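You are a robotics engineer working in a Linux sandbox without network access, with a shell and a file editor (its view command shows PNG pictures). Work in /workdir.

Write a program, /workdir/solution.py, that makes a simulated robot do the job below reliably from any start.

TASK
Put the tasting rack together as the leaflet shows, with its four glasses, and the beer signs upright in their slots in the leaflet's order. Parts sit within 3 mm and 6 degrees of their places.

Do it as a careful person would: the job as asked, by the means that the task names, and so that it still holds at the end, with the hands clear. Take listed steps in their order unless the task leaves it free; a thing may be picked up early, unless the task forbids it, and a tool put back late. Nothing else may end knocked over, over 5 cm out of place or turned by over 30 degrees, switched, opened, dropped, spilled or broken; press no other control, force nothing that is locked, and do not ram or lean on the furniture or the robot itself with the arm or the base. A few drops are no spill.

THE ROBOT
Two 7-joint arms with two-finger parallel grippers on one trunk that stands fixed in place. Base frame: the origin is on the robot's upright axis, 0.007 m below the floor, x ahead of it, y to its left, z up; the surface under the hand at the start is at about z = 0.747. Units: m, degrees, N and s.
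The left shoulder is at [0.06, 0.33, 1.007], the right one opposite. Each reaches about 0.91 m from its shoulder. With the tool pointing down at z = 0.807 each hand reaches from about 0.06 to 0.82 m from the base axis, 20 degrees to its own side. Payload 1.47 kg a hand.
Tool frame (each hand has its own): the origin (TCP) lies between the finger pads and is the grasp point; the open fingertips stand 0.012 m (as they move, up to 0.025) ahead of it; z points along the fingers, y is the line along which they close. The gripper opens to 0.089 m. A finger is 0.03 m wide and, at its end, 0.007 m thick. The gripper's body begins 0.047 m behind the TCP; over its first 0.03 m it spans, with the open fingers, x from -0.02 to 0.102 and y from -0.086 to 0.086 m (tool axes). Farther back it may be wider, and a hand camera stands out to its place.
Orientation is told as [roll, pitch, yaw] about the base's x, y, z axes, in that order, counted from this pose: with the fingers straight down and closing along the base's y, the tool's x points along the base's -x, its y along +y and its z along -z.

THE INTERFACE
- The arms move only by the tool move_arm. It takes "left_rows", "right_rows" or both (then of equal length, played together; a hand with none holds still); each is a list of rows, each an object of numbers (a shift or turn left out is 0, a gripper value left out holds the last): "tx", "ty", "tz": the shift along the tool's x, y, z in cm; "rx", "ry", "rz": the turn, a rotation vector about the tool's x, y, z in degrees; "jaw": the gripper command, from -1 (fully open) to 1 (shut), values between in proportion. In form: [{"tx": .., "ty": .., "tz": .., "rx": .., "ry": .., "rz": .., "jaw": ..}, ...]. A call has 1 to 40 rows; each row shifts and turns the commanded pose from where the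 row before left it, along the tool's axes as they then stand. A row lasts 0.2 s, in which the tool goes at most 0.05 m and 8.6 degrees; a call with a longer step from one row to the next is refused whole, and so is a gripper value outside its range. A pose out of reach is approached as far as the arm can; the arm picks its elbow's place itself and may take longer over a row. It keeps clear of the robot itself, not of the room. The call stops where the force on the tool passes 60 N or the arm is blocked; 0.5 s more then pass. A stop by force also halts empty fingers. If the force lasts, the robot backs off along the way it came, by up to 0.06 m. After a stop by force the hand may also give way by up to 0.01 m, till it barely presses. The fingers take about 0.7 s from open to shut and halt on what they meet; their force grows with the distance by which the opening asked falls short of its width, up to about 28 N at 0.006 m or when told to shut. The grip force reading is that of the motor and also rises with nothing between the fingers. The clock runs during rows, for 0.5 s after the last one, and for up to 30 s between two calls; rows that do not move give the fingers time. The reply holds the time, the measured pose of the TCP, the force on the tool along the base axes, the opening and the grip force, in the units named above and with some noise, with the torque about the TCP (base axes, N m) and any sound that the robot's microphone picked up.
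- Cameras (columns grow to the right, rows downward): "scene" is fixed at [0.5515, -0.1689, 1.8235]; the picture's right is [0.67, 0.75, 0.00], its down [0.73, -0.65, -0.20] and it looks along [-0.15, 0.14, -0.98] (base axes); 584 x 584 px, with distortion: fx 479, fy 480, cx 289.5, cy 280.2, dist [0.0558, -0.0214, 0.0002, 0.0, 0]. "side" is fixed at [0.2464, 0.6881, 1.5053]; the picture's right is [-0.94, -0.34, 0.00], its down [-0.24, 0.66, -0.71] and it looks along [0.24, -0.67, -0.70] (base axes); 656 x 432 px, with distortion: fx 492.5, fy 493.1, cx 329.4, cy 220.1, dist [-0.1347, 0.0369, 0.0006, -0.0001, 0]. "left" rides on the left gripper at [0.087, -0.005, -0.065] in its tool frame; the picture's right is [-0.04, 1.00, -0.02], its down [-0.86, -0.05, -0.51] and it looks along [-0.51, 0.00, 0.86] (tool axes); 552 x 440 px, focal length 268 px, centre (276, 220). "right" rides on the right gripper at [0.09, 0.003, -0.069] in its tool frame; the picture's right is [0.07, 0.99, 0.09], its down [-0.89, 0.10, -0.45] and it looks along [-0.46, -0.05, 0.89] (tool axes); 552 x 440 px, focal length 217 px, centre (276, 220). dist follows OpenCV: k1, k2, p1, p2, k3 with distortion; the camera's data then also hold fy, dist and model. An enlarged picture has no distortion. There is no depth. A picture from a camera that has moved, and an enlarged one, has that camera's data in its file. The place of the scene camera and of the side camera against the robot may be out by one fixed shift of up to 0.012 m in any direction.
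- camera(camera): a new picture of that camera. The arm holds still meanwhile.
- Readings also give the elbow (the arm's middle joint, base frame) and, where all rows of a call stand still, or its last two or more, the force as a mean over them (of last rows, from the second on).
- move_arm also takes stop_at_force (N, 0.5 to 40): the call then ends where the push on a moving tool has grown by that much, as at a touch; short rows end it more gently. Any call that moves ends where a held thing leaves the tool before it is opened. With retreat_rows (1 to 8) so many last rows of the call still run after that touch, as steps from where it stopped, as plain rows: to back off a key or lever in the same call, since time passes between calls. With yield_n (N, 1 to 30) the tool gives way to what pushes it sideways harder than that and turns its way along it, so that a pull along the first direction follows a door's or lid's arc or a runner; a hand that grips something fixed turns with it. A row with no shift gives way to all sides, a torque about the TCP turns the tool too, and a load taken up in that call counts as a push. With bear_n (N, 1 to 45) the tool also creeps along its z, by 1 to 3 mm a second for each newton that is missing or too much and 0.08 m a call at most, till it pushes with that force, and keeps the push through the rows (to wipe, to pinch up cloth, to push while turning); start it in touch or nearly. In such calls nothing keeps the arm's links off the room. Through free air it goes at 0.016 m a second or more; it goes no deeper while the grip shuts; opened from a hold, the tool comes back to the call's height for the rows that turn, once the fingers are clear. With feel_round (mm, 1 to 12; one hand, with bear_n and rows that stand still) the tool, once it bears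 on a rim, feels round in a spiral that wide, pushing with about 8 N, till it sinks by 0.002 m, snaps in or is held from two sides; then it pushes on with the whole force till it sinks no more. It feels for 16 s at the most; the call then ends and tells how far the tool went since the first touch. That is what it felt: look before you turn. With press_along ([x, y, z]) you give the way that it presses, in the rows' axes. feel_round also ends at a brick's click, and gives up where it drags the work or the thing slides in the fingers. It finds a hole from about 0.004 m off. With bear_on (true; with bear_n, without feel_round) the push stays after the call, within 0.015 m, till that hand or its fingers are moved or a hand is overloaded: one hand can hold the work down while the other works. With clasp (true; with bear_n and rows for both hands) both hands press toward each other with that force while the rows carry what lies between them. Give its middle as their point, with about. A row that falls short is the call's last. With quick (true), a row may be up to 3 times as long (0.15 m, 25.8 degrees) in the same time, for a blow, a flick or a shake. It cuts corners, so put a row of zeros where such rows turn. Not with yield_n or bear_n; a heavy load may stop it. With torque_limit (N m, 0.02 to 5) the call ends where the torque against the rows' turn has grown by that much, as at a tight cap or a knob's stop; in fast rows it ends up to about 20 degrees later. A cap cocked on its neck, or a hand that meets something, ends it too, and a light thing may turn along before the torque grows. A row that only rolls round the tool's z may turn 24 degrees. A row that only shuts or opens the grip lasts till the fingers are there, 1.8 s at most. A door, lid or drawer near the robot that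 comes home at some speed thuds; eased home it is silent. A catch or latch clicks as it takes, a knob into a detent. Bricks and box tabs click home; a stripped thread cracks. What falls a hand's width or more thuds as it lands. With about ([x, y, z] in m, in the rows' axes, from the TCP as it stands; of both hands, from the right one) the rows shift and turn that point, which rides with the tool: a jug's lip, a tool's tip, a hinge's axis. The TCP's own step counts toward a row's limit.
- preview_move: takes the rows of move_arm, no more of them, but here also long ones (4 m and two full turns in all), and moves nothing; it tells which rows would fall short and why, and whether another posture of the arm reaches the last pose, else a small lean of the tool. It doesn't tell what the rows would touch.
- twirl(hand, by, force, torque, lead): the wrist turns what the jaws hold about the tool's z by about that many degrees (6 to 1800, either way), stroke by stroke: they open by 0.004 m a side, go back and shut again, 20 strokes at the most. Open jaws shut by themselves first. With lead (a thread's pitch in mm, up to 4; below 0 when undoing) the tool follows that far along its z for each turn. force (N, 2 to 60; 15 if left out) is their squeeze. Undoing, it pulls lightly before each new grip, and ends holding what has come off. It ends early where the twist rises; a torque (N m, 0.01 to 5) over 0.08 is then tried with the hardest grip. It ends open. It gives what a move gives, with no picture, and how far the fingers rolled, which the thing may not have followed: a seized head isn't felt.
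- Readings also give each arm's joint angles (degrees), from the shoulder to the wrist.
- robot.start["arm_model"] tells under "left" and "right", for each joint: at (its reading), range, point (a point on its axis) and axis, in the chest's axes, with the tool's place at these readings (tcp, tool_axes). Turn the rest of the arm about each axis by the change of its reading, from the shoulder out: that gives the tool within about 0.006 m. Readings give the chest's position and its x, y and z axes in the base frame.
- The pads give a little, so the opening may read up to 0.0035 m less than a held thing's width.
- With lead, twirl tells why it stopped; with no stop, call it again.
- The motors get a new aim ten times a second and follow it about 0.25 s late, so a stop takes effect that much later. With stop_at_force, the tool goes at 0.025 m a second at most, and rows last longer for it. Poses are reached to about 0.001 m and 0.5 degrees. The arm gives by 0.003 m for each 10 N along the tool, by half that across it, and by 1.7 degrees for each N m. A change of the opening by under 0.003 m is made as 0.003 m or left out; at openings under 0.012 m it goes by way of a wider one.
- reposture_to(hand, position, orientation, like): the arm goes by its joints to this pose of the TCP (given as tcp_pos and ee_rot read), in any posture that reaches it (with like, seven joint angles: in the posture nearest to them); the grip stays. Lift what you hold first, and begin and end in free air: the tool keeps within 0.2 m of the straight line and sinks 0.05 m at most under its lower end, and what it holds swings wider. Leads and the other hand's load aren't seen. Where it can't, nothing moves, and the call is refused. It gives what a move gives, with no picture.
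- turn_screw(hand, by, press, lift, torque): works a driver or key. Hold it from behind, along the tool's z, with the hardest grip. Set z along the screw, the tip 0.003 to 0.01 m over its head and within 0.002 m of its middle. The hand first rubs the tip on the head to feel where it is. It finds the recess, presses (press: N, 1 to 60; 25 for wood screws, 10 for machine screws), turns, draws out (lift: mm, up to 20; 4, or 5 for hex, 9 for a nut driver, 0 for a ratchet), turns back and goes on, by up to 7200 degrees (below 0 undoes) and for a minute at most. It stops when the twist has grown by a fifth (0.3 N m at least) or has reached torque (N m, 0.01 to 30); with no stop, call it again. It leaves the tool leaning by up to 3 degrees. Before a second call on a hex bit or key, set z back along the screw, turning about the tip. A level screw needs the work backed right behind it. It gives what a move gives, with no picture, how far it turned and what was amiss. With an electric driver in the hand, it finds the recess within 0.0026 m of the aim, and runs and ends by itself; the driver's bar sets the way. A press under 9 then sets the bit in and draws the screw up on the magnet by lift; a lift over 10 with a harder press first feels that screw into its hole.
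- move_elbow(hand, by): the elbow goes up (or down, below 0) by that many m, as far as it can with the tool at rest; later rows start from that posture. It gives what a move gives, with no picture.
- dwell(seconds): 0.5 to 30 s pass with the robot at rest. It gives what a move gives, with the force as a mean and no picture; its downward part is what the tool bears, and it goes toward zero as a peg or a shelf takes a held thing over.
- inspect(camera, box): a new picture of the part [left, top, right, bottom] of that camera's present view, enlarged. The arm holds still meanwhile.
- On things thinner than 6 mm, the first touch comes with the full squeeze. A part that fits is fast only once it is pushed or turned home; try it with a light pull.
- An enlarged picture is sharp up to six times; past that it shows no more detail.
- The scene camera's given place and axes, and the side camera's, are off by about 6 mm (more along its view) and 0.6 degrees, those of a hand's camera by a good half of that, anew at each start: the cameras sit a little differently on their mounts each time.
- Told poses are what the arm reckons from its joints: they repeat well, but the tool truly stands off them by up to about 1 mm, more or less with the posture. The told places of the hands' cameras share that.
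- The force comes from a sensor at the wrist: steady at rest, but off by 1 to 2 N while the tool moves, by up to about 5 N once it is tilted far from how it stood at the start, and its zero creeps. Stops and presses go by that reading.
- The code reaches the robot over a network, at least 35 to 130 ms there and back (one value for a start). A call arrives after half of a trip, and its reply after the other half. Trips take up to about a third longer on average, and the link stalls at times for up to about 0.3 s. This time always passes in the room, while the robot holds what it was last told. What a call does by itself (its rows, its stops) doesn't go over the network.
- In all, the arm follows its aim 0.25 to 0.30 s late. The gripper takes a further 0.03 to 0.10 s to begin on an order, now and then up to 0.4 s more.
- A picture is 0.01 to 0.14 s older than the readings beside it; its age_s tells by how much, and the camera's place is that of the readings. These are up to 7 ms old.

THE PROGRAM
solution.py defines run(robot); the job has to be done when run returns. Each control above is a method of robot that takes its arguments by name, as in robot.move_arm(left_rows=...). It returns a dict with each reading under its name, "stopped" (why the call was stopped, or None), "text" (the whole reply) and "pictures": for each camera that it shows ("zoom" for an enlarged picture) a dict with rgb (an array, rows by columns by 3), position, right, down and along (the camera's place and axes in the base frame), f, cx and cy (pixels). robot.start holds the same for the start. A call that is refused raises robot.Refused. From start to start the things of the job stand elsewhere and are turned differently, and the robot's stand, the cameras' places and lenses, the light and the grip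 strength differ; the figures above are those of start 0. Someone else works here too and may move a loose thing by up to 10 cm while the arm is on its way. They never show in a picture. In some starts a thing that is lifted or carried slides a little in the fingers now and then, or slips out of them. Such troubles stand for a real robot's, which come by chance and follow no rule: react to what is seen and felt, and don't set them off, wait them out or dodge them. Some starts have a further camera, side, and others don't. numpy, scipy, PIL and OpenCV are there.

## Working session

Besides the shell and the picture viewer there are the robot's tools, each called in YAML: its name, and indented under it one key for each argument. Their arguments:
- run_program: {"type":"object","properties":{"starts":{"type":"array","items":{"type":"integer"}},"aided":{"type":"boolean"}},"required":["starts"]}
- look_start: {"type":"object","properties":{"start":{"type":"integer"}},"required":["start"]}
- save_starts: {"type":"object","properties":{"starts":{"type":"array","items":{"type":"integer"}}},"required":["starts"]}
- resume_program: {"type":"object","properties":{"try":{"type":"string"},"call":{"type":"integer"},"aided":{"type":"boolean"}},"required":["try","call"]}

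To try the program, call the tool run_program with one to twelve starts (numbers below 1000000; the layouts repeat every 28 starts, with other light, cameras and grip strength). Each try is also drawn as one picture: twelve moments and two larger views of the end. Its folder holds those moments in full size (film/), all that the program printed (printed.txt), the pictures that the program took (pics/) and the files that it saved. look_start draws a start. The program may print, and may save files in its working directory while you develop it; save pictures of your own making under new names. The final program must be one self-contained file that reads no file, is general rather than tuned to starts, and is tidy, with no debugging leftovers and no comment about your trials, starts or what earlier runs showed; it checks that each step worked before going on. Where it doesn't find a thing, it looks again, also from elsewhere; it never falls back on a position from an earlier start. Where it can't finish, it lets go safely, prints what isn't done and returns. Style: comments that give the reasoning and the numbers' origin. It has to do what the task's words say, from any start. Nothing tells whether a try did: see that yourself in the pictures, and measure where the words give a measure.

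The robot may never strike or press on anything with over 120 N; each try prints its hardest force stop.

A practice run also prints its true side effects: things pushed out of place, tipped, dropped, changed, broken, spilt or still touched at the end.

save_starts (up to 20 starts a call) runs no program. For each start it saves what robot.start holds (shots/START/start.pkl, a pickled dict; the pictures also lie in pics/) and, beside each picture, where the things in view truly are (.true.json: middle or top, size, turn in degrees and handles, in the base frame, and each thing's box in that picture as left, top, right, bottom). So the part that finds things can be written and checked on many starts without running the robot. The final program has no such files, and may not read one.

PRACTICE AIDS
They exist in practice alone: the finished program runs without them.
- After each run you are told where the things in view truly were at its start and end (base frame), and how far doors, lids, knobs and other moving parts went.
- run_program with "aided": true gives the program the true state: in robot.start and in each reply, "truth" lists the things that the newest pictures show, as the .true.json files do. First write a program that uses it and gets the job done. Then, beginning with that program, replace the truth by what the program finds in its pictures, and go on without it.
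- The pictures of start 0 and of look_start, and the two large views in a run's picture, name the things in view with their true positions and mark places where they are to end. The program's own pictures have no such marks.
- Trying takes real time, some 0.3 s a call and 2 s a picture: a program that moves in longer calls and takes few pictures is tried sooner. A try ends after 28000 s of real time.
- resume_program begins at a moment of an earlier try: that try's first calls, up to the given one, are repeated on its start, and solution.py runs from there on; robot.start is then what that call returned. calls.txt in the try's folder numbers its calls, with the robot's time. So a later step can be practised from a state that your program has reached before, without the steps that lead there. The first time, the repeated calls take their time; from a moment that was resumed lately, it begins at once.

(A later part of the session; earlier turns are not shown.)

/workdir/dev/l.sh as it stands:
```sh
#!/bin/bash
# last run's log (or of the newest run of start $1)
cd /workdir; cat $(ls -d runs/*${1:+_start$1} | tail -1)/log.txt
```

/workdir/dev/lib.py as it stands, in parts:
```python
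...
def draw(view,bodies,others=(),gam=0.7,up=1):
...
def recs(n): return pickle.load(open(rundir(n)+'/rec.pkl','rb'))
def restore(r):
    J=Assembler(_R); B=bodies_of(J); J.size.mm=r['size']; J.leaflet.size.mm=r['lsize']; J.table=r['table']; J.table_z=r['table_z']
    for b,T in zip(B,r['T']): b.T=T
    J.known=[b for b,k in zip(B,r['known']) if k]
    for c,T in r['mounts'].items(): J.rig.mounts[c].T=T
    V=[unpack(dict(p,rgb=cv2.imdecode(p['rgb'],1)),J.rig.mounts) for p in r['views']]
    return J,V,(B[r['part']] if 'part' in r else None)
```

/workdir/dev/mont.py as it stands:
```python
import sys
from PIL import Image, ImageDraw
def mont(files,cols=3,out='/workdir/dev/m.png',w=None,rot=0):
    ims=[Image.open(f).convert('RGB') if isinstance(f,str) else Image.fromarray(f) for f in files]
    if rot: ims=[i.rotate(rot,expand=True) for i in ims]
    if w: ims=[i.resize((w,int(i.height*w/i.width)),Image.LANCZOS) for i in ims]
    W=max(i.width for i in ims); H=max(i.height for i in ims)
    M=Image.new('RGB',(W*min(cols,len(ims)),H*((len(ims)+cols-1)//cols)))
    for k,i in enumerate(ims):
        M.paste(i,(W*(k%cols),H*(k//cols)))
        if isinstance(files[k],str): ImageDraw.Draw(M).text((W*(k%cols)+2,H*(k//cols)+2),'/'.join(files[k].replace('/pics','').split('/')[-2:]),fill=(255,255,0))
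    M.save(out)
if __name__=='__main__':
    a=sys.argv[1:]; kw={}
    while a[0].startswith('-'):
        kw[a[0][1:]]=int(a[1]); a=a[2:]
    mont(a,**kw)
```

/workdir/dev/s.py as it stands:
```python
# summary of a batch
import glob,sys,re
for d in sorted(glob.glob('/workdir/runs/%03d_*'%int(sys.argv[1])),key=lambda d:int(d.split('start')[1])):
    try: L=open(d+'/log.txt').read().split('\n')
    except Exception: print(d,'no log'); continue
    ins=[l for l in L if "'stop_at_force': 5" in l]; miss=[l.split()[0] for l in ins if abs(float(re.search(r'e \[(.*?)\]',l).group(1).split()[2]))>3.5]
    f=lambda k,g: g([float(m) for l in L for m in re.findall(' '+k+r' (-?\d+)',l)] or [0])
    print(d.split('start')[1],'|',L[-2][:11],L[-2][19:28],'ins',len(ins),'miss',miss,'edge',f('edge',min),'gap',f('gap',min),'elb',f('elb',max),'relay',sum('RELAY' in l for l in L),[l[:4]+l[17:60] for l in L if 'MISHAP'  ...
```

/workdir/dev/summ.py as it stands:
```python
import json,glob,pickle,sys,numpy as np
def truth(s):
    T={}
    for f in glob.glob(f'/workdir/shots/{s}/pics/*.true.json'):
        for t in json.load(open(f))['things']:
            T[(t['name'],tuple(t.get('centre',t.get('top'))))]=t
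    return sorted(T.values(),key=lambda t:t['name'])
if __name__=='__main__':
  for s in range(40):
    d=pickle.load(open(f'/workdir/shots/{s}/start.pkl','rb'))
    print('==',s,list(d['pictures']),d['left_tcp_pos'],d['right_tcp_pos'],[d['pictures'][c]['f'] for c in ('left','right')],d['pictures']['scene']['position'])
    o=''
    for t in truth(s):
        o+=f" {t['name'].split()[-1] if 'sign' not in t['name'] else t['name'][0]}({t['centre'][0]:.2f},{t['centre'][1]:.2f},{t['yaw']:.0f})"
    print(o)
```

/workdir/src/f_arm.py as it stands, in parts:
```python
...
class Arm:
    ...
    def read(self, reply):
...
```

run_program:
  starts: [8,3,7,13,18,19,23,24,25,26,27,6]
  aided: true

```text
start 8: the program ran to its end; ended at 432 s after 246 calls; force stops 0; side effects: none; picture: runs/017_start8/film.png
truly, at the start (base frame, m): tasting paddle middle [0.409, -0.033, 0.743], turned -84.0 degrees; rack upright middle [0.348, -0.466, 0.772], turned 110.0 degrees; rack upright middle [0.442, -0.431, 0.772], turned 110.0 degrees; glass rail middle [0.656, -0.203, 0.749], turned -79.0 degrees; tasting glass middle [0.432, 0.317, 0.781], turned 89.0 degrees; tasting glass middle [0.555, 0.243, 0.781], turned 21.0 degrees; tasting glass middle [0.607, 0.351, 0.781], turned 21.0 degrees; tasting glass middle [0.709, 0.165, 0.781], turned -105.0 degrees; red beer sign middle [0.343, -0.382, 0.764], turned 110.0 degrees; green beer sign middle [0.392, -0.364, 0.764], turned -70.0 degrees; yellow beer sign middle [0.294, -0.4, 0.764], turned -70.0 degrees; black beer sign middle [0.441, -0.347, 0.764], turned 110.0 degrees; wooden rest middle [0.619, -0.142, 0.741], turned -100.0 degrees; slotted block middle [0.38, -0.406, 0.743], turned -70.0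 degrees; rack leaflet middle [0.85, -0.125, 0.871], turned -95.0 degrees
truly, at the end (base frame, m): tasting paddle middle [0.409, -0.032, 0.743], turned -84.0 degrees; rack upright middle [0.411, 0.156, 0.772], turned 95.0 degrees; rack upright middle [0.44, -0.135, 0.772], turned 96.0 degrees; glass rail middle [0.426, 0.01, 0.798], turned -84.0 degrees; tasting glass middle [0.436, -0.089, 0.799], turned 94.0 degrees; tasting glass middle [0.423, 0.043, 0.799], turned 27.0 degrees; tasting glass middle [0.43, -0.023, 0.799], turned 26.0 degrees; tasting glass middle [0.417, 0.11, 0.799], turned -98.0 degrees; red beer sign middle [0.359, 0.103, 0.764], turned 96.0 degrees; green beer sign middle [0.366, 0.037, 0.764], turned -84.0 degrees; yellow beer sign middle [0.372, -0.028, 0.764], turned -84.0 degrees; black beer sign middle [0.379, -0.094, 0.764], turned 96.0 degrees; wooden rest middle [0.619, -0.142, 0.741], turned -100.0 degrees; rack leaflet middle [0.85, -0.125, 0.871], turned -95.0 degrees; slotted block middle [0.38, -0.406, 0.743], turned -70.0 degrees
The rack is complete.
OK bygr u[(0.6), (0.6)] r[(0.9)] s[(1.0), (1.2), (1.0), (1.2)] g[(1.8), (1.8), (1.4), (2.1)]

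start 3: the program ran to its end; ended at 512 s after 282 calls; force stops 0; side effects: none; picture: runs/017_start3/film.png
truly, at the start (base frame, m): tasting paddle middle [0.512, 0.086, 0.751], turned -100.0 degrees; rack upright middle [0.509, -0.377, 0.782], turned 100.0 degrees; rack upright middle [0.615, -0.359, 0.782], turned 100.0 degrees; glass rail middle [0.643, 0.06, 0.76], turned 82.0 degrees; tasting glass middle [0.47, 0.426, 0.79], turned -142.0 degrees; tasting glass middle [0.666, 0.393, 0.79], turned -121.0 degrees; tasting glass middle [0.799, 0.213, 0.79], turned 56.0 degrees; tasting glass middle [0.866, 0.368, 0.79], turned -154.0 degrees; yellow beer sign middle [0.63, -0.27, 0.773], turned 100.0 degrees; green beer sign middle [0.465, -0.298, 0.773], turned 100.0 degrees; red beer sign middle [0.52, -0.288, 0.773], turned -80.0 degrees; black beer sign middle [0.575, -0.279, 0.773], turned -80.0 degrees; slotted block middle [0.554, -0.321, 0.751], turned -80.0 degrees; wooden rest middle [0.654, 0.043, 0.747], turned -87.0 degrees
truly, at the end (base frame, m): tasting paddle middle [0.512, 0.086, 0.751], turned -100.0 degrees; rack upright middle [0.566, 0.279, 0.782], turned -100.0 degrees; rack upright middle [0.514, -0.029, 0.782], turned 80.0 degrees; glass rail middle [0.54, 0.125, 0.81], turned 80.0 degrees; tasting glass middle [0.546, 0.16, 0.81], turned -152.0 degrees; tasting glass middle [0.558, 0.228, 0.81], turned -130.0 degrees; tasting glass middle [0.535, 0.089, 0.81], turned 105.0 degrees; tasting glass middle [0.523, 0.02, 0.81], turned -103.0 degrees; yellow beer sign middle [0.499, 0.239, 0.773], turned 80.0 degrees; green beer sign middle [0.486, 0.17, 0.773], turned 80.0 degrees; red beer sign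 middle [0.475, 0.1, 0.773], turned -100.0 degrees; black beer sign middle [0.463, 0.03, 0.773], turned -100.0 degrees; wooden rest middle [0.653, 0.043, 0.747], turned -87.0 degrees; rack leaflet middle [0.861, -0.075, 0.885], turned -96.0 degrees; slotted block middle [0.554, -0.321, 0.751], turned -80.0 degrees
Looking again: no free way for the left hand.
Looking again: no free way for the left hand.
The rack is complete.
OK brgy u[(0.5), (0.5)] r[(0.1)] s[(0.2), (0.1), (0.7), (0.9)] g[(1.0), (1.6), (0.7), (2.0)]

start 7: the program ran to its end; ended at 480 s after 269 calls; force stops 0; side effects: none; picture: runs/017_start7/film.png
truly, at the start (base frame, m): tasting paddle middle [0.542, 0.134, 0.744], turned -80.0 degrees; rack upright middle [0.673, -0.269, 0.772], turned 123.0 degrees; rack upright middle [0.753, -0.216, 0.772], turned 123.0 degrees; glass rail middle [0.667, 0.081, 0.754], turned 81.0 degrees; tasting glass middle [0.451, 0.544, 0.78], turned -91.0 degrees; tasting glass middle [0.571, 0.482, 0.78], turned -173.0 degrees; tasting glass middle [0.419, 0.173, 0.78], turned 168.0 degrees; tasting glass middle [0.499, 0.368, 0.78], turned 23.0 degrees; red beer sign middle [0.65, -0.192, 0.764], turned 123.0 degrees; green beer sign middle [0.608, -0.219, 0.764], turned 123.0 degrees; yellow beer sign middle [0.733, -0.137, 0.764], turned -57.0 degrees; black beer sign middle [0.692, -0.164, 0.764], turned -57.0 degrees; slotted block middle [0.689, -0.206, 0.744], turned -57.0 degrees; wooden rest middle [0.678, 0.083, 0.742], turned -80.0 degrees; rack leaflet middle [0.839, 0.254, 0.87], turned -76.0 degrees
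truly, at the end (base frame, m): tasting paddle middle [0.543, 0.135, 0.744], turned -80.0 degrees; rack upright middle [0.531, 0.314, 0.772], turned 100.0 degrees; rack upright middle [0.58, 0.038, 0.772], turned 100.0 degrees; glass rail middle [0.556, 0.176, 0.797], turned 100.0 degrees; tasting glass middle [0.573, 0.083, 0.797], turned -82.0 degrees; tasting glass middle [0.551, 0.206, 0.797], turned -163.0 degrees; tasting glass middle [0.54, 0.27, 0.797], turned 178.0 degrees; tasting glass middle [0.562, 0.144, 0.797], turned 33.0 degrees; red beer sign middle [0.486, 0.261, 0.764], turned 100.0 degrees; green beer sign middle [0.497, 0.198, 0.764], turned 100.0 degrees; yellow beer sign middle [0.508, 0.136, 0.764], turned -80.0 degrees; black beer sign middle [0.519, 0.073, 0.764], turned -80.0 degrees; slotted block middle [0.69, -0.206, 0.744], turned -56.0 degrees; wooden rest middle [0.678, 0.083, 0.742], turned -80.0 degrees; rack leaflet middle [0.839, 0.254, 0.87], turned -76.0 degrees
Looking again: no hand can bring the rail to its place.
The rack is complete.
OK bygr u[(0.8), (0.8)] r[(1.1)] s[(0.7), (0.9), (0.6), (0.8)] g[(1.3), (1.2), (1.7), (1.2)]

start 13: the program ran to its end; ended at 440 s after 243 calls; force stops 0; side effects: none; picture: runs/017_start13/film.png
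truly, at the start (base frame, m): tasting paddle middle [0.496, 0.166, 0.739], turned -91.0 degrees; rack upright middle [0.428, -0.222, 0.768], turned 93.0 degrees; rack upright middle [0.528, -0.217, 0.768], turned 93.0 degrees; glass rail middle [0.721, 0.096, 0.736], turned -86.0 degrees; tasting glass middle [0.385, 0.344, 0.776], turned 59.0 degrees; tasting glass middle [0.362, 0.479, 0.776], turned 118.0 degrees; tasting glass middle [0.574, 0.534, 0.776], turned -94.0 degrees; tasting glass middle [0.58, 0.46, 0.776], turned 147.0 degrees; red beer sign middle [0.395, -0.144, 0.76], turned -87.0 degrees; green beer sign middle [0.447, -0.141, 0.76], turned 93.0 degrees; yellow beer sign middle [0.499, -0.138, 0.76], turned 93.0 degrees; black beer sign middle [0.551, -0.135, 0.76], turned -87.0 degrees; slotted block middle [0.475, -0.174, 0.739], turned -87.0 degrees; wooden rest middle [0.643, 0.192, 0.737], turned 94.0 degrees
truly, at the end (base frame, m): tasting paddle middle [0.497, 0.167, 0.739], turned -91.0 degrees; rack upright middle [0.52, 0.353, 0.768], turned 89.0 degrees; rack upright middle [0.515, 0.06, 0.768], turned 89.0 degrees; glass rail middle [0.518, 0.207, 0.794], turned -91.0 degrees; tasting glass middle [0.519, 0.306, 0.795], turned 58.0 degrees; tasting glass middle [0.519, 0.239, 0.795], turned 118.0 degrees; tasting glass middle [0.517, 0.107, 0.795], turned -95.0 degrees; tasting glass middle [0.518, 0.173, 0.795], turned 147.0 degrees; red beer sign middle [0.463, 0.307, 0.76], turned -91.0 degrees; green beer sign middle [0.462, 0.24, 0.76], turned 89.0 degrees; yellow beer sign middle [0.461, 0.175, 0.76], turned 89.0 degrees; black beer sign middle [0.46, 0.108, 0.76], turned -91.0 degrees; wooden rest middle [0.643, 0.192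, 0.737], turned 94.0 degrees; slotted block middle [0.475, -0.174, 0.739], turned -87.0 degrees; rack leaflet middle [0.873, 0.221, 0.867], turned -89.0 degrees
The rack is complete.
OK bygr u[(0.5), (0.5)] r[(1.1)] s[(0.3), (0.7), (0.6), (0.2)] g[(1.5), (1.5), (1.4), (0.9)]

start 18: the program ran to its end; ended at 431 s after 238 calls; force stops 0; side effects: none; picture: runs/017_start18/film.png
truly, at the start (base frame, m): tasting paddle middle [0.578, -0.067, 0.743], turned -76.0 degrees; rack upright middle [0.694, -0.469, 0.772], turned 94.0 degrees; rack upright middle [0.797, -0.462, 0.772], turned 94.0 degrees; glass rail middle [0.714, -0.024, 0.752], turned -67.0 degrees; tasting glass middle [0.713, 0.252, 0.781], turned -32.0 degrees; tasting glass middle [0.416, 0.269, 0.781], turned -12.0 degrees; tasting glass middle [0.602, 0.36, 0.781], turned -128.0 degrees; tasting glass middle [0.54, 0.19, 0.781], turned -47.0 degrees; red beer sign middle [0.767, -0.381, 0.764], turned 94.0 degrees; green beer sign middle [0.713, -0.385, 0.764], turned -86.0 degrees; yellow beer sign middle [0.82, -0.378, 0.764], turned 94.0 degrees; black beer sign middle [0.66, -0.389, 0.764], turned -86.0 degrees; wooden rest middle [0.73, -0.018, 0.74], turned -83.0 degrees
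truly, at the end (base frame, m): tasting paddle middle [0.579, -0.065, 0.743], turned -76.0 degrees; rack upright middle [0.552, 0.125, 0.772], turned 104.0 degrees; rack upright middle [0.626, -0.166, 0.772], turned 104.0 degrees; glass rail middle [0.59, -0.021, 0.799], turned -76.0 degrees; tasting glass middle [0.565, 0.078, 0.799], turned -18.0 degrees; tasting glass middle [0.616, -0.119, 0.799], turned 62.0 degrees; tasting glass middle [0.582, 0.012, 0.799], turned -113.0 degrees; tasting glass middle [0.599, -0.054, 0.799], turned -33.0 degrees; red beer sign middle [0.508, 0.064, 0.764], turned 105.0 degrees; green beer sign middle [0.525, -0.002, 0.764], turned -75.0 degrees; yellow beer sign middle [0.542, -0.068, 0.764], turned 104.0 degrees; black beer sign middle [0.558, -0.132, 0.764], turned -76.0 degrees; wooden rest middle [0.73, -0.018, 0.74], turned -83.0 degrees; rack leaflet middle [0.904, 0.006, 0.858], turned -82.0 degrees; slotted block middle [0.743, -0.419, 0.743], turned -86.0 degrees
The rack is complete.
OK bygr u[(1.0), (1.0)] r[(1.5)] s[(1.6), (0.7), (0.5), (0.4)] g[(1.9), (1.7), (1.5), (1.2)]

start 19: the program ran to its end; ended at 481 s after 278 calls; force stops 0; side effects: none; picture: runs/017_start19/film.png
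truly, at the start (base frame, m): tasting paddle middle [0.588, -0.055, 0.743], turned -70.0 degrees; rack upright middle [0.529, -0.417, 0.773], turned 94.0 degrees; rack upright middle [0.629, -0.414, 0.773], turned 92.0 degrees; glass rail middle [0.773, -0.034, 0.752], turned 84.0 degrees; tasting glass middle [0.559, 0.269, 0.781], turned 133.0 degrees; tasting glass middle [0.374, 0.237, 0.781], turned 55.0 degrees; tasting glass middle [0.435, 0.34, 0.781], turned -91.0 degrees; tasting glass middle [0.705, 0.212, 0.781], turned 115.0 degrees; red beer sign middle [0.498, -0.338, 0.765], turned -87.0 degrees; green beer sign middle [0.603, -0.334, 0.765], turned -88.0 degrees; yellow beer sign middle [0.55, -0.336, 0.765], turned 92.0 degrees; black beer sign middle [0.655, -0.333, 0.765], turned 92.0 degrees; slotted block middle [0.578, -0.371, 0.743], turned -88.0 degrees
truly, at the end (base frame, m): tasting paddle middle [0.588, -0.054, 0.743], turned -70.0 degrees; rack upright middle [0.545, 0.129, 0.773], turned 109.0 degrees; rack upright middle [0.643, -0.148, 0.773], turned 109.0 degrees; glass rail middle [0.594, -0.009, 0.799], turned 109.0 degrees; tasting glass middle [0.583, 0.023, 0.799], turned 122.0 degrees; tasting glass middle [0.562, 0.085, 0.799], turned 44.0 degrees; tasting glass middle [0.627, -0.103, 0.799], turned -41.0 degrees; tasting glass middle [0.606, -0.041, 0.799], turned 104.0 degrees; red beer sign middle [0.507, 0.065, 0.765], turned -70.0 degrees; green beer sign middle [0.53, 0.003, 0.765], turned -70.0 degrees; yellow beer sign middle [0.552, -0.06, 0.765], turned 110.0 degrees; black beer sign middle [0.574, -0.123, 0.765], turned 110.0 degrees; wooden rest middle [0.736, -0.014, 0.74], turned -84.0 degrees; slotted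 block middle [0.577, -0.371, 0.743], turned -88.0 degrees; rack leaflet middle [0.942, -0.045, 0.862], turned -86.0 degrees
Looking again: the fingers closed to 18 mm on the rail.
The rack is complete.
OK bygr u[(0.8), (0.8)] r[(0.5)] s[(0.9), (0.9), (0.9), (1.4)] g[(1.1), (1.0), (1.2), (1.5)]

start 23: the program ran to its end; ended at 1478 s after 888 calls; force stops 0; side effects: pressed on wall east with the arm or base; picture: runs/017_start23/film.png
truly, at the start (base frame, m): tasting paddle middle [0.42, 0.17, 0.745], turned 90.0 degrees; rack upright middle [0.308, -0.23, 0.773], turned 85.0 degrees; rack upright middle [0.402, -0.238, 0.773], turned 87.0 degrees; glass rail middle [0.591, 0.173, 0.754], turned 95.0 degrees; tasting glass middle [0.603, 0.642, 0.78], turned 151.0 degrees; tasting glass middle [0.423, 0.457, 0.78], turned 54.0 degrees; tasting glass middle [0.326, 0.522, 0.78], turned 134.0 degrees; tasting glass middle [0.568, 0.447, 0.78], turned 136.0 degrees; yellow beer sign middle [0.289, -0.153, 0.765], turned 85.0 degrees; green beer sign middle [0.337, -0.157, 0.765], turned 85.0 degrees; red beer sign middle [0.386, -0.161, 0.765], turned 85.0 degrees; black beer sign middle [0.435, -0.165, 0.765], turned 85.0 degrees; wooden rest middle [0.588, 0.194, 0.742], turned -96.0 degrees; slotted block middle [0.359, -0.192, 0.745], turned -95.0 degrees; rack leaflet middle [0.805, 0.103, 0.879], turned -91.0 degrees
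truly, at the end (base frame, m): tasting paddle middle [0.42, 0.17, 0.745], turned 90.0 degrees; rack upright middle [0.309, -0.23, 0.773], turned 85.0 degrees; rack upright middle [0.341, -0.053, 0.764], turned 90.0 degrees; glass rail middle [0.591, 0.173, 0.754], turned 95.0 degrees; tasting glass middle [0.603, 0.642, 0.78], turned 151.0 degrees; tasting glass middle [0.423, 0.457, 0.78], turned 54.0 degrees; tasting glass middle [0.326, 0.522, 0.78], turned 134.0 degrees; tasting glass middle [0.568, 0.447, 0.78], turned 136.0 degrees; yellow beer sign middle [0.289, -0.153, 0.765], turned 85.0 degrees; green beer sign middle [0.337, -0.157, 0.765], turned 85.0 degrees; red beer sign middle [0.386, -0.161, 0.765], turned 85.0 degrees; black beer sign middle [0.435, -0.165, 0.765], turned 85.0 degrees; slotted block middle [0.359, -0.192, 0.745], turned -95.0 degrees
Looking again: the left arm stopped: stopped in row 12 (left hand): the held thing left the tool; the commanded pose is now the measured one.
Looking again: no hand can bring the upright to its place.
Looking again: the right arm stopped: stopped in row 8 (right hand): the arm was blocked (forearm on something outside); the commanded pose is now the measured one.
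Looking again: no hand can bring the upright to its place.
Looking again: the right arm stopped: stopped in row 4 (right hand): the arm was blocked; the commanded pose is now the measured one.
Looking again: the right arm stopped: stopped in row 11 (right hand): the arm was blocked (forearm on something outside); the commanded pose is now the measured one.
Looking again: the right arm stopped: stopped in row 6 (right hand): the arm was blocked (forearm on something outside); the commanded pose is now the measured one.
Looking again: the right arm stopped: stopped in row 6 (right hand): the arm was blocked (forearm on something outside); the commanded pose is now the measured one.
Looking again: the right arm stopped: stopped in row 8 (right hand): the arm was blocked; the commanded pose is now the measured one.
Looking again: the right arm stopped: stopped in row 8 (right hand): the arm was blocked; the commanded pose is now the measured one.
Looking again: no hand can bring the upright to its place.
Looking again: the upright cannot be found.
Giving up: the upright could not be fitted.
Not in place: upright, upright, rail, sign, sign, sign, sign, glass, glass, glass, glass.
BAD bbbb u[(62.7), (333.9)] r[(204.3)] s[(384.8), (323.2), (261.8), (200.7)] g[(229.9), (291.3), (353.0), (414.7)]

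start 24: the program ran to its end; ended at 463 s after 253 calls; force stops 0; side effects: none; picture: runs/017_start24/film.png
truly, at the start (base frame, m): tasting paddle middle [0.49, 0.071, 0.743], turned 108.0 degrees; rack upright middle [0.703, -0.341, 0.771], turned 97.0 degrees; rack upright middle [0.802, -0.328, 0.771], turned 97.0 degrees; glass rail middle [0.697, -0.009, 0.749], turned -81.0 degrees; tasting glass middle [0.559, 0.268, 0.779], turned 14.0 degrees; tasting glass middle [0.736, 0.296, 0.779], turned 111.0 degrees; tasting glass middle [0.359, 0.315, 0.779], turned 135.0 degrees; tasting glass middle [0.482, 0.415, 0.779], turned -149.0 degrees; red beer sign middle [0.819, -0.245, 0.763], turned 97.0 degrees; green beer sign middle [0.665, -0.265, 0.763], turned 97.0 degrees; yellow beer sign middle [0.717, -0.259, 0.763], turned -83.0 degrees; black beer sign middle [0.768, -0.252, 0.763], turned -83.0 degrees; wooden rest middle [0.693, 0.053, 0.739], turned -81.0 degrees
truly, at the end (base frame, m): tasting paddle middle [0.491, 0.072, 0.743], turned 108.0 degrees; rack upright middle [0.528, -0.11, 0.771], turned 108.0 degrees; rack upright middle [0.441, 0.167, 0.771], turned 107.0 degrees; glass rail middle [0.485, 0.029, 0.797], turned -72.0 degrees; tasting glass middle [0.455, 0.122, 0.797], turned 1.0 degrees; tasting glass middle [0.515, -0.065, 0.797], turned 98.0 degrees; tasting glass middle [0.494, -0.003, 0.797], turned 93.0 degrees; tasting glass middle [0.475, 0.06, 0.797], turned -162.0 degrees; red beer sign middle [0.567, -0.049, 0.763], turned 107.0 degrees; green beer sign middle [0.547, 0.014, 0.763], turned 108.0 degrees; yellow beer sign middle [0.527, 0.076, 0.763], turned -73.0 degrees; black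 beer sign middle [0.508, 0.139, 0.763], turned -72.0 degrees; slotted block middle [0.747, -0.288, 0.743], turned -82.0 degrees; wooden rest middle [0.694, 0.053, 0.739], turned -81.0 degrees
The rack is complete.
OK bygr u[(0.3), (0.3)] r[(0.8)] s[(0.1), (0.9), (0.4), (0.2)] g[(0.6), (0.5), (0.5), (1.1)]

start 25: the program ran to its end; ended at 495 s after 277 calls; force stops 0; side effects: none; picture: runs/017_start25/film.png
truly, at the start (base frame, m): tasting paddle middle [0.609, 0.094, 0.748], turned -96.0 degrees; rack upright middle [0.497, -0.319, 0.778], turned 85.0 degrees; rack upright middle [0.601, -0.328, 0.778], turned 85.0 degrees; glass rail middle [0.471, 0.015, 0.745], turned -87.0 degrees; tasting glass middle [0.878, 0.379, 0.787], turned 164.0 degrees; tasting glass middle [0.533, 0.585, 0.787], turned -149.0 degrees; tasting glass middle [0.566, 0.357, 0.787], turned -88.0 degrees; tasting glass middle [0.786, 0.286, 0.787], turned 32.0 degrees; red beer sign middle [0.583, -0.243, 0.77], turned -95.0 degrees; green beer sign middle [0.637, -0.247, 0.77], turned -95.0 degrees; yellow beer sign middle [0.529, -0.238, 0.77], turned -95.0 degrees; black beer sign middle [0.475, -0.234, 0.77], turned -95.0 degrees; slotted block middle [0.553, -0.277, 0.748], turned -95.0 degrees
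truly, at the end (base frame, m): tasting paddle middle [0.609, 0.094, 0.748], turned -97.0 degrees; rack upright middle [0.651, 0.285, 0.778], turned 84.0 degrees; rack upright middle [0.617, -0.018, 0.778], turned 83.0 degrees; glass rail middle [0.634, 0.133, 0.805], turned -96.0 degrees; tasting glass middle [0.646, 0.235, 0.805], turned -172.0 degrees; tasting glass middle [0.623, 0.03, 0.805], turned -151.0 degrees; tasting glass middle [0.639, 0.168, 0.805], turned -93.0 degrees; tasting glass middle [0.631, 0.1, 0.805], turned 85.0 degrees; red beer sign middle [0.588, 0.242, 0.77], turned -96.0 degrees; green beer sign middle [0.58, 0.174, 0.77], turned -96.0 degrees; yellow beer sign middle [0.573, 0.106, 0.77], turned -96.0 degrees; black beer sign middle [0.564, 0.038, 0.77], turned -96.0 degrees; wooden rest middle [0.759, 0.094, 0.744], turned -101.0 degrees; slotted block middle [0.553, -0.277, 0.748], turned -95.0 degrees; rack leaflet middle [0.958, 0.077, 0.88], turned -96.0 degrees
The rack is complete.
OK bygr u[(0.3), (0.3)] r[(0.8)] s[(0.9), (0.9), (0.5), (0.9)] g[(1.0), (1.1), (1.2), (1.2)]

start 26: the program ran to its end; ended at 453 s after 244 calls; force stops 0; side effects: none; picture: runs/017_start26/film.png
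truly, at the start (base frame, m): tasting paddle middle [0.422, 0.076, 0.753], turned -72.0 degrees; rack upright middle [0.557, -0.31, 0.783], turned 93.0 degrees; rack upright middle [0.662, -0.305, 0.783], turned 93.0 degrees; glass rail middle [0.632, 0.105, 0.761], turned 93.0 degrees; tasting glass middle [0.39, 0.389, 0.792], turned 76.0 degrees; tasting glass middle [0.318, 0.513, 0.792], turned -7.0 degrees; tasting glass middle [0.515, 0.396, 0.792], turned 28.0 degrees; tasting glass middle [0.455, 0.478, 0.792], turned -156.0 degrees; red beer sign middle [0.524, -0.228, 0.775], turned 93.0 degrees; green beer sign middle [0.578, -0.225, 0.775], turned 93.0 degrees; yellow beer sign middle [0.633, -0.222, 0.775], turned 93.0 degrees; black beer sign middle [0.687, -0.22, 0.775], turned 93.0 degrees; slotted block middle [0.607, -0.26, 0.753], turned -87.0 degrees; wooden rest middle [0.604, 0.073, 0.749], turned -80.0 degrees
truly, at the end (base frame, m): tasting paddle middle [0.423, 0.077, 0.753], turned -71.0 degrees; rack upright middle [0.381, 0.269, 0.783], turned 108.0 degrees; rack upright middle [0.478, -0.022, 0.783], turned 108.0 degrees; glass rail middle [0.43, 0.123, 0.81], turned 109.0 degrees; tasting glass middle [0.441, 0.092, 0.811], turned 65.0 degrees; tasting glass middle [0.464, 0.024, 0.811], turned 11.0 degrees; tasting glass middle [0.398, 0.221, 0.811], turned 17.0 degrees; tasting glass middle [0.419, 0.155, 0.811], turned -168.0 degrees; red beer sign middle [0.34, 0.204, 0.775], turned 109.0 degrees; green beer sign middle [0.362, 0.138, 0.775], turned 109.0 degrees; yellow beer sign middle [0.385, 0.072, 0.775], turned 109.0 degrees; black beer sign middle [0.407, 0.007, 0.775], turned 109.0 degrees; wooden rest middle [0.604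, 0.073, 0.749], turned -80.0 degrees; rack leaflet middle [0.803, 0.131, 0.873], turned -79.0 degrees; slotted block middle [0.607, -0.26, 0.753], turned -87.0 degrees
The rack is complete.
OK bygr u[(0.4), (0.4)] r[(1.3)] s[(1.0), (0.4), (0.9), (1.0)] g[(1.9), (1.7), (1.7), (2.0)]

start 27: the program ran to its end; ended at 410 s after 233 calls; force stops 0; side effects: none; picture: runs/017_start27/film.png
truly, at the start (base frame, m): tasting paddle middle [0.605, -0.022, 0.749], turned -90.0 degrees; rack upright middle [0.601, -0.423, 0.776], turned 132.0 degrees; rack upright middle [0.672, -0.36, 0.776], turned 132.0 degrees; glass rail middle [0.723, -0.028, 0.758], turned 86.0 degrees; tasting glass middle [0.393, 0.278, 0.784], turned 65.0 degrees; tasting glass middle [0.481, 0.35, 0.784], turned 23.0 degrees; tasting glass middle [0.589, 0.293, 0.784], turned -4.0 degrees; tasting glass middle [0.485, -0.004, 0.784], turned 25.0 degrees; red beer sign middle [0.531, -0.384, 0.769], turned 132.0 degrees; green beer sign middle [0.641, -0.286, 0.769], turned 132.0 degrees; yellow beer sign middle [0.568, -0.351, 0.769], turned 132.0 degrees; black beer sign middle [0.605, -0.319, 0.769], turned 132.0 degrees; slotted block middle [0.608, -0.36, 0.749], turned -48.0 degrees
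truly, at the end (base frame, m): tasting paddle middle [0.605, -0.021, 0.749], turned -90.0 degrees; rack upright middle [0.623, 0.154, 0.776], turned 90.0 degrees; rack upright middle [0.625, -0.121, 0.776], turned 90.0 degrees; glass rail middle [0.624, 0.017, 0.801], turned 90.0 degrees; tasting glass middle [0.625, -0.076, 0.801], turned 125.0 degrees; tasting glass middle [0.624, -0.015, 0.801], turned 24.0 degrees; tasting glass middle [0.625, 0.109, 0.801], turned -4.0 degrees; tasting glass middle [0.624, 0.047, 0.801], turned 25.0 degrees; red beer sign middle [0.571, 0.11, 0.769], turned 90.0 degrees; green beer sign middle [0.57, 0.047, 0.769], turned 90.0 degrees; yellow beer sign middle [0.571, -0.015, 0.769], turned 90.0 degrees; black beer sign middle [0.572, -0.077, 0.769], turned 90.0 degrees; wooden rest middle [0.733, -0.026, 0.747], turned -82.0 degrees; rack leaflet middle [0.914, 0.031, 0.876], turned -74.0 degrees; slotted block middle [0.608, -0.36, 0.749], turned -48.0 degrees
The rack is complete.
OK bygr u[(1.2), (1.2)] r[(1.1)] s[(0.3), (0.7), (1.2), (0.8)] g[(0.8), (0.5), (0.6), (1.8)]

start 6: the program ran to its end; ended at 471 s after 252 calls; force stops 0; side effects: none; picture: runs/017_start6/film.png
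truly, at the start (base frame, m): tasting paddle middle [0.452, 0.122, 0.759], turned -89.0 degrees; rack upright middle [0.5, -0.246, 0.79], turned 64.0 degrees; rack upright middle [0.596, -0.289, 0.79], turned 66.0 degrees; glass rail middle [0.589, 0.151, 0.768], turned 106.0 degrees; tasting glass middle [0.392, 0.538, 0.798], turned 3.0 degrees; tasting glass middle [0.603, 0.387, 0.798], turned -52.0 degrees; tasting glass middle [0.503, 0.419, 0.798], turned -95.0 degrees; tasting glass middle [0.318, 0.338, 0.798], turned -77.0 degrees; red beer sign middle [0.507, -0.157, 0.781], turned 66.0 degrees; green beer sign middle [0.657, -0.223, 0.781], turned 66.0 degrees; yellow beer sign middle [0.557, -0.179, 0.781], turned -114.0 degrees; black beer sign middle [0.607, -0.201, 0.781], turned -114.0 degrees; slotted block middle [0.567, -0.224, 0.759], turned -114.0 degrees; wooden rest middle [0.597, 0.134, 0.756], turned -91.0 degrees; rack leaflet middle [0.815, 0.159, 0.891], turned -94.0 degrees
truly, at the end (base frame, m): tasting paddle middle [0.452, 0.122, 0.759], turned -89.0 degrees; rack upright middle [0.471, 0.318, 0.79], turned 90.0 degrees; rack upright middle [0.474, 0.011, 0.79], turned 91.0 degrees; glass rail middle [0.473, 0.165, 0.817], turned 91.0 degrees; tasting glass middle [0.475, 0.062, 0.817], turned 4.0 degrees; tasting glass middle [0.473, 0.199, 0.817], turned -51.0 degrees; tasting glass middle [0.473, 0.129, 0.817], turned -94.0 degrees; tasting glass middle [0.472, 0.269, 0.817], turned -76.0 degrees; red beer sign middle [0.413, 0.269, 0.781], turned 91.0 degrees; green beer sign middle [0.413, 0.199, 0.781], turned 90.0 degrees; yellow beer sign middle [0.414, 0.13, 0.781], turned -89.0 degrees; black beer sign middle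 [0.415, 0.06, 0.781], turned -89.0 degrees; wooden rest middle [0.597, 0.134, 0.756], turned -91.0 degrees; rack leaflet middle [0.815, 0.159, 0.891], turned -94.0 degrees; slotted block middle [0.567, -0.223, 0.759], turned -114.0 degrees
The rack is complete.
OK bygr u[(0.7), (0.7)] r[(1.4)] s[(1.0), (1.1), (0.8), (1.1)] g[(2.5), (0.8), (1.0), (0.7)]
```

```bash
cd /workdir; python3 dev/s.py 17; dev/l.sh 23 | awk '$1>=36 && $1<=112' | cut -c1-250
```

```text
3 |  279   511  OK brgy u ins 12 miss ['67'] edge 81.0 gap 31.0 elb 28.0 relay 0 [' 212 no free way for the left hand', ' 247 no free way for the left hand']
6 |  249   470  OK bygr u ins 11 miss [] edge -34.0 gap 26.0 elb 179.0 relay 0 []
7 |  266   479  OK bygr u ins 12 miss [] edge 84.0 gap 46.0 elb 58.0 relay 1 ['  94 no hand can bring the rail to its place']
8 |  243   431  OK bygr u ins 12 miss ['159'] edge 64.0 gap 38.0 elb 96.0 relay 0 []
13 |  240   439  OK bygr u ins 11 miss [] edge -10.0 gap 33.0 elb 39.0 relay 0 []
18 |  235   430  OK bygr u ins 11 miss [] edge 41.0 gap 35.0 elb 39.0 relay 0 []
19 |  275   481  OK bygr u ins 12 miss [] edge 39.0 gap 27.0 elb 50.0 relay 0 ['  73 the fingers closed to 18 mm on the rail']
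23 |  885  1477  BAD bbbb  ins 0 miss [] edge -9.0 gap 30.0 elb 44.0 relay 0 ['  47 the left arm stopped: stopped in row 12 (l', ' 145 no hand can bring the upright to its place', ' 267 the right arm stopped: stopped in row 8 (r', ' 361 no hand can bring the upright to its place', ' 393 the right arm stopped: stopped in row 4 (r', ' 416 the right arm stopped: stopped in row 11 (']
24 |  250   462  OK bygr u ins 12 miss [] edge 68.0 gap 30.0 elb 47.0 relay 1 []
25 |  274   494  OK bygr u ins 13 miss [] edge 50.0 gap 32.0 elb 55.0 relay 2 []
26 |  241   453  OK bygr u ins 11 miss [] edge 53.0 gap 39.0 elb 30.0 relay 0 []
27 |  230   409  OK bygr u ins 11 miss [] edge 80.0 gap 31.0 elb 46.0 relay 0 []
  36    80 colours [[172.0, 136.0, 47.0], [66.0, 93.0, 62.0], [134.0, 63.0, 65.0], [61.0, 58.0, 59.0]]
  36    80 PLAN upright 2.92 left w11 (180, 0) [ 0.  0. 51.] from [ 0.402 -0.238  0.753] to [0.4   0.27  0.753] paddle 
  37    83     r 10 [ 0.626 -0.12   1.066] e [ 0.  -0.3  0.3] w88.8 F [-0.1  0.1  0.1] M [-0.03, -0.03, -0.01] spin 100 elb -6 edge 150 j3 -6 gap 394   
  38    84     repost l [-27.814  -4.787  -0.    110.844   0.198  74.063 121.919] [-21.9  -4.8  -5.7 110.9  -0.3  74.1 122.3] [0.462 0.541 1.036]
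  39    90     l 25 [ 0.402 -0.238  0.849] e [-0.2 -0.3 -0.3] w88.8 F [-0.1  0.5 -0.1] M [-0.06, 0.0, -0.01] spin 234 elb 28 edge 147 j3 31 gap 48   
  41    90   block#5 [-0.1 -0.7 -0. ] [('l', '0.99/138'), ('r', '0.95/45')] [array([ 0.1,  0.1, -0.5]), array([0.1, 0.1, 0. ])]
  41    90   measure#6 upright [ 0.2 -0.2 -0.1 -0.3 -0.1  1.8] [('l', '0.97/44'), ('r', '0.87/35')] [-0.4  0.  -0.8]
  42    92     l 4 [ 0.402 -0.238  0.849] e [ 0.5 -0.1 -0.3] w26.7 F [ 0.   0.2 -0.1] M [-0.03, 0.01, -0.02] spin 236 elb 28 edge 148 j3 31 gap 49   
  43    95     l 12 [ 0.402 -0.238  0.803] e [0.1 0.  0.1] w26.7 F [0. 0. 0.] M [-0.01, 0.0, -0.01] spin 236 elb 30 edge 147 j3 29 gap 73 {'stop_at_force': 6}  
  44    96     l 3 [ 0.402 -0.238  0.804] e [ 0.2 -0.3 -0.7] w11.2 F [-0.2  0.4 -0.2] M [0.04, -0.02, -0.01] spin 236 elb 30 edge 148 j3 29 gap 73   
  45    98     l 4 [ 0.402 -0.237  0.825] e [ 0.2 -0.3 -0.8] w11.2 F [ 0.1 -0.2 -0.3] M [0.02, 0.01, -0.02] spin 236 elb 31 edge 148 j3 32 gap 67 {'stop_at_force': 20}  
  46   103     r 23 [ 0.55  -0.35   1.017] e [ 0.   0.3 -0.9] w88.8 F [0.2 0.1 0. ] M [-0.02, 0.02, 0.0] spin 270 elb -1 edge -4 j3 -2 gap 54   
  47   106     l 22 [0.401 0.039 0.883] e [ -0.9 230.4 -48.4] w0.0 F [ 0.3 -0.1 -0.2] M [0.03, 0.06, -0.01] spin 211 elb 7 edge 411 j3 40 gap 242  stopped in row 12 (left hand): the held thing left the tool; the comma ['heard: thud']
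  47   106 MISHAP the left arm stopped: stopped in row 12 (left hand): the held thing left the tool; the commanded pose is now the measured one
  48   108     l 3 [0.4   0.039 0.883] e [-0.3  0.2  0.4] w9.9 F [-0.1 -0.1 -0.1] M [0.03, -0.02, -0.01] spin 211 elb 7 edge 411 j3 40 gap 242   
  49   110     l 6 [0.4   0.04  0.939] e [-0.7 -0.6 -0.6] w9.9 F [ 0.1 -0.1 -0.2] M [0.02, 0.01, -0.02] spin 211 elb -8 edge 411 j3 39 gap 224   
  50   111     l 3 [0.4   0.04  0.939] e [-0.2  0.1 -0.3] w88.3 F [ 0.  -0.3 -0.4] M [0.05, 0.0, -0.02] spin 211 elb -8 edge 411 j3 39 gap 223   
  51   113     repost l [ 20.517  -2.732  19.671 124.771   1.231  57.62   30.4  ] [ 17.3  -2.8  22.9 124.8   1.4  57.6  30.3] [0.4   0.04  0.939]
  52   114     repost l [ 40.435  -2.569   0.    124.772   0.14   57.61   31.249] [ 34.3  -2.6   6.1 124.8   0.4  57.6  31.1] [0.4   0.04  0.938]
  54   120     r 25 [ 0.452 -0.154  0.927] e [-0.4  0.2 -0.3] w88.8 F [0.4 0.1 0.1] M [-0.02, 0.04, 0.0] spin 81 elb -6 edge 101 j3 16 gap 67   
  58   120    guess#7 0.35 [0.41  0.035 0.832] lean 1 [('l', '0.30/78'), ('r', '0.41/84')] [68.7 87.8 86.8]
  58   120 find_part False upright [0.4   0.039 0.832]
  60   120 resting#8 (array([0.4  , 0.039, 0.736]), 0.09)
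  62   120    guess#9 0.31 [0.466 0.054 0.765] lean 1 [('l', '0.31/53'), ('r', '0.35/57')] [125.8 107.   20. ]
  64   120    guess#10 0.38 [0.467 0.016 0.765] lean 1 [('l', '0.36/51'), ('r', '0.46/60')] [126.1  68.9  19.8]
  66   120    guess#11 0.38 [0.467 0.122 0.765] lean 1 [('l', '0.40/86'), ('r', '0.39/40')] [125.8 174.6  20.5]
  68   120    guess#12 0.34 [0.466 0.127 0.748] lean 1 [('l', '0.40/70'), ('r', '0.30/53')] [125.  180.6   2.8]
  70   120    guess#13 0.39 [0.478 0.031 0.748] lean 1 [('l', '0.13/28'), ('r', '0.55/59')] [136.9  84.    3.6]
  72   120    guess#14 0.43 [0.477 0.069 0.748] lean 1 [('l', '0.32/33'), ('r', '0.52/61')] [136.6 121.8   3.4]
  74   120    guess#15 0.44 [0.422 0.007 0.757] lean 91 [('l', '0.50/49'), ('r', '0.43/92')] [100.3  60.1  -6.9]
  75   129     repost r [ 24.13   -4.793  -0.    129.223   0.027  55.677  99.124] [ 21.6  -4.8   2.5 129.3   0.3  55.6  98.9] [ 0.452 -0.154  0.927]
  77   129    guess#16 0.36 [0.445 0.018 0.757] lean 91 [('l', '0.47/44'), ('r', '0.31/93')] [103.9  51.9  -7.5]
  77   129 find_part False upright [0.4   0.039 0.832]
  79   129 resting#17 (array([0.4  , 0.039, 0.736]), 0.2)
  80   142     l 9 [0.539 0.247 0.956] e [0.3 0.1 0.1] w88.3 F [ 0.  -0.3 -0.2] M [0.04, 0.0, 0.0] spin 205 elb -3 edge 267 j3 -8 gap 259   
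  81   142    guess#18 0.39 [0.546 0.243 0.748] lean 1 [('l', '0.41/103')] [205.3 295.9   3.4]
  83   142    guess#19 0.39 [0.466 0.15  0.748] lean 1 [('l', '0.38/122'), ('r', '0.46/43')] [124.6 202.8   2.7]
  85   142    guess#20 0.39 [0.465 0.191 0.747] lean 1 [('l', '0.38/112'), ('r', '0.44/40')] [123.7 244.1   1.8]
  87   142    guess#21 0.38 [0.477 0.111 0.768] lean 1 [('l', '0.40/93'), ('r', '0.39/62')] [136.6 163.9  23.5]
  90   142    guess#22 0.42 [0.466 0.071 0.763] lean 2 [('l', '0.32/76'), ('r', '0.58/66'), ('s', '0.37/43')] [125.3 124.4  17.7]
  92   142    guess#23 0.40 [0.41  0.121 0.766] lean 1 [('l', '0.39/94'), ('r', '0.43/91')] [ 69.  173.6  21.2]
  93   148     l 10 [0.403 0.006 0.957] e [-0.1  1.  -0.3] w88.3 F [ 0.  -0.3 -0.1] M [0.04, 0.0, -0.01] spin 208 elb 0 edge 393 j3 9 gap 37   
  95   148    guess#24 0.39 [0.385 0.005 0.758] lean 90 [('l', '0.45/79'), ('r', '0.36/125')] [63.1 58.1 -6.1]
  96   152     l 13 [0.606 0.036 0.956] e [-1.3 -0.5  0.6] w88.3 F [-0.2 -0.1 -0.2] M [0.04, -0.04, -0.02] spin 118 elb 14 edge 244 j3 11 gap 79   
  98   152    guess#25 0.44 [0.58  0.033 0.742] lean 90 [('l', '0.57/58'), ('r', '0.33/49')] [258.1  87.6 -22.1]
  98   152 find_part False upright [0.4   0.039 0.832]
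 100   152    guess#26 0.34 [ 0.405 -0.236  0.754] lean 1 [('r', '0.39/61'), ('s', '0.32/58')] [96.1 -6.1  0.5]
 101   156     l 11 [0.4   0.27  0.957] e [-0.3  0.6 -0.1] w88.3 F [-0.1 -0.3 -0.3] M [0.05, -0.02, -0.01] spin 115 elb -5 edge 355 j3 2 gap 239   
 102   156    guess#27 0.32 [0.403 0.264 0.753] lean 1 [('l', '0.34/93')] [ 62.1 316.5   8.2]
 102   156 find_part False upright [0.4   0.039 0.832]
 102   156 resting#28 (array([0.575, 0.162, 0.736]), np.float64(0.72807977548813))
 103   156    guess#29 0.00 [0.821 0.046 0.742] lean 90 [('s', '0.00/0')] [499.4  98.8 -22. ]
 104   194     r 35 [ 0.678 -0.099  0.955] e [-0.2  0.4  1.2] w88.8 F [-0.1  0.1 -0.1] M [-0.03, -0.03, -0.01] spin 324 elb 29 edge 131 j3 23 gap 228   
 106   194    guess#30 0.40 [ 0.937 -0.168  0.749] lean 3 [('r', '0.43/93'), ('s', '0.00/0')] [ 596.8 -114.2    4.6]
 107   195     repost r [  20.475   41.858    0.      58.888    0.019   79.623 -144.319] [  19.9   41.8    1.    58.9   -0.5   79.7 -144.1] [ 0.678 -0.099  0.956]
 108   198     r 9 [ 0.454 -0.189  0.956] e [-0.1  0.   0.6] w88.8 F [0.  0.  0.1] M [-0.01, -0.02, 0.0] spin 295 elb 0 edge 86 j3 -0 gap 230   
 110   198    guess#31 0.32 [ 0.455 -0.187  0.765] lean 0 [('r', '0.32/94'), ('s', '0.34/61')] [146.4  42.6  10.9]
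 112   208     r 41 [ 0.71  -0.292  0.957] e [ 0.1 -0.1 -0.1] w88.8 F [0. 0. 0.] M [-0.01, -0.01, -0.01] spin 27 elb -40 edge 49 j3 -27 gap 349   
```

```bash
cd /workdir; python3 - <<'E'
exec(open('dev/lib.py').read())
ims=[]
for s in (3,8,7,13):
    R=recs('17_%d'%s)
    r=[r for r in R if r['tag']=='leaflet'][-1]; J,V,_=restore(r); ims.append(draw(V[0],[]))
R=recs('17_23'); r=[r for r in R if r['tag']=='guess'][:8]
for x in r[-1:]:
    J,V,p=restore(x); ims+=[draw(v,[p],J.known) for v in V[:2]]
mont(ims,cols=3)
E
```

```text
(no output)
```

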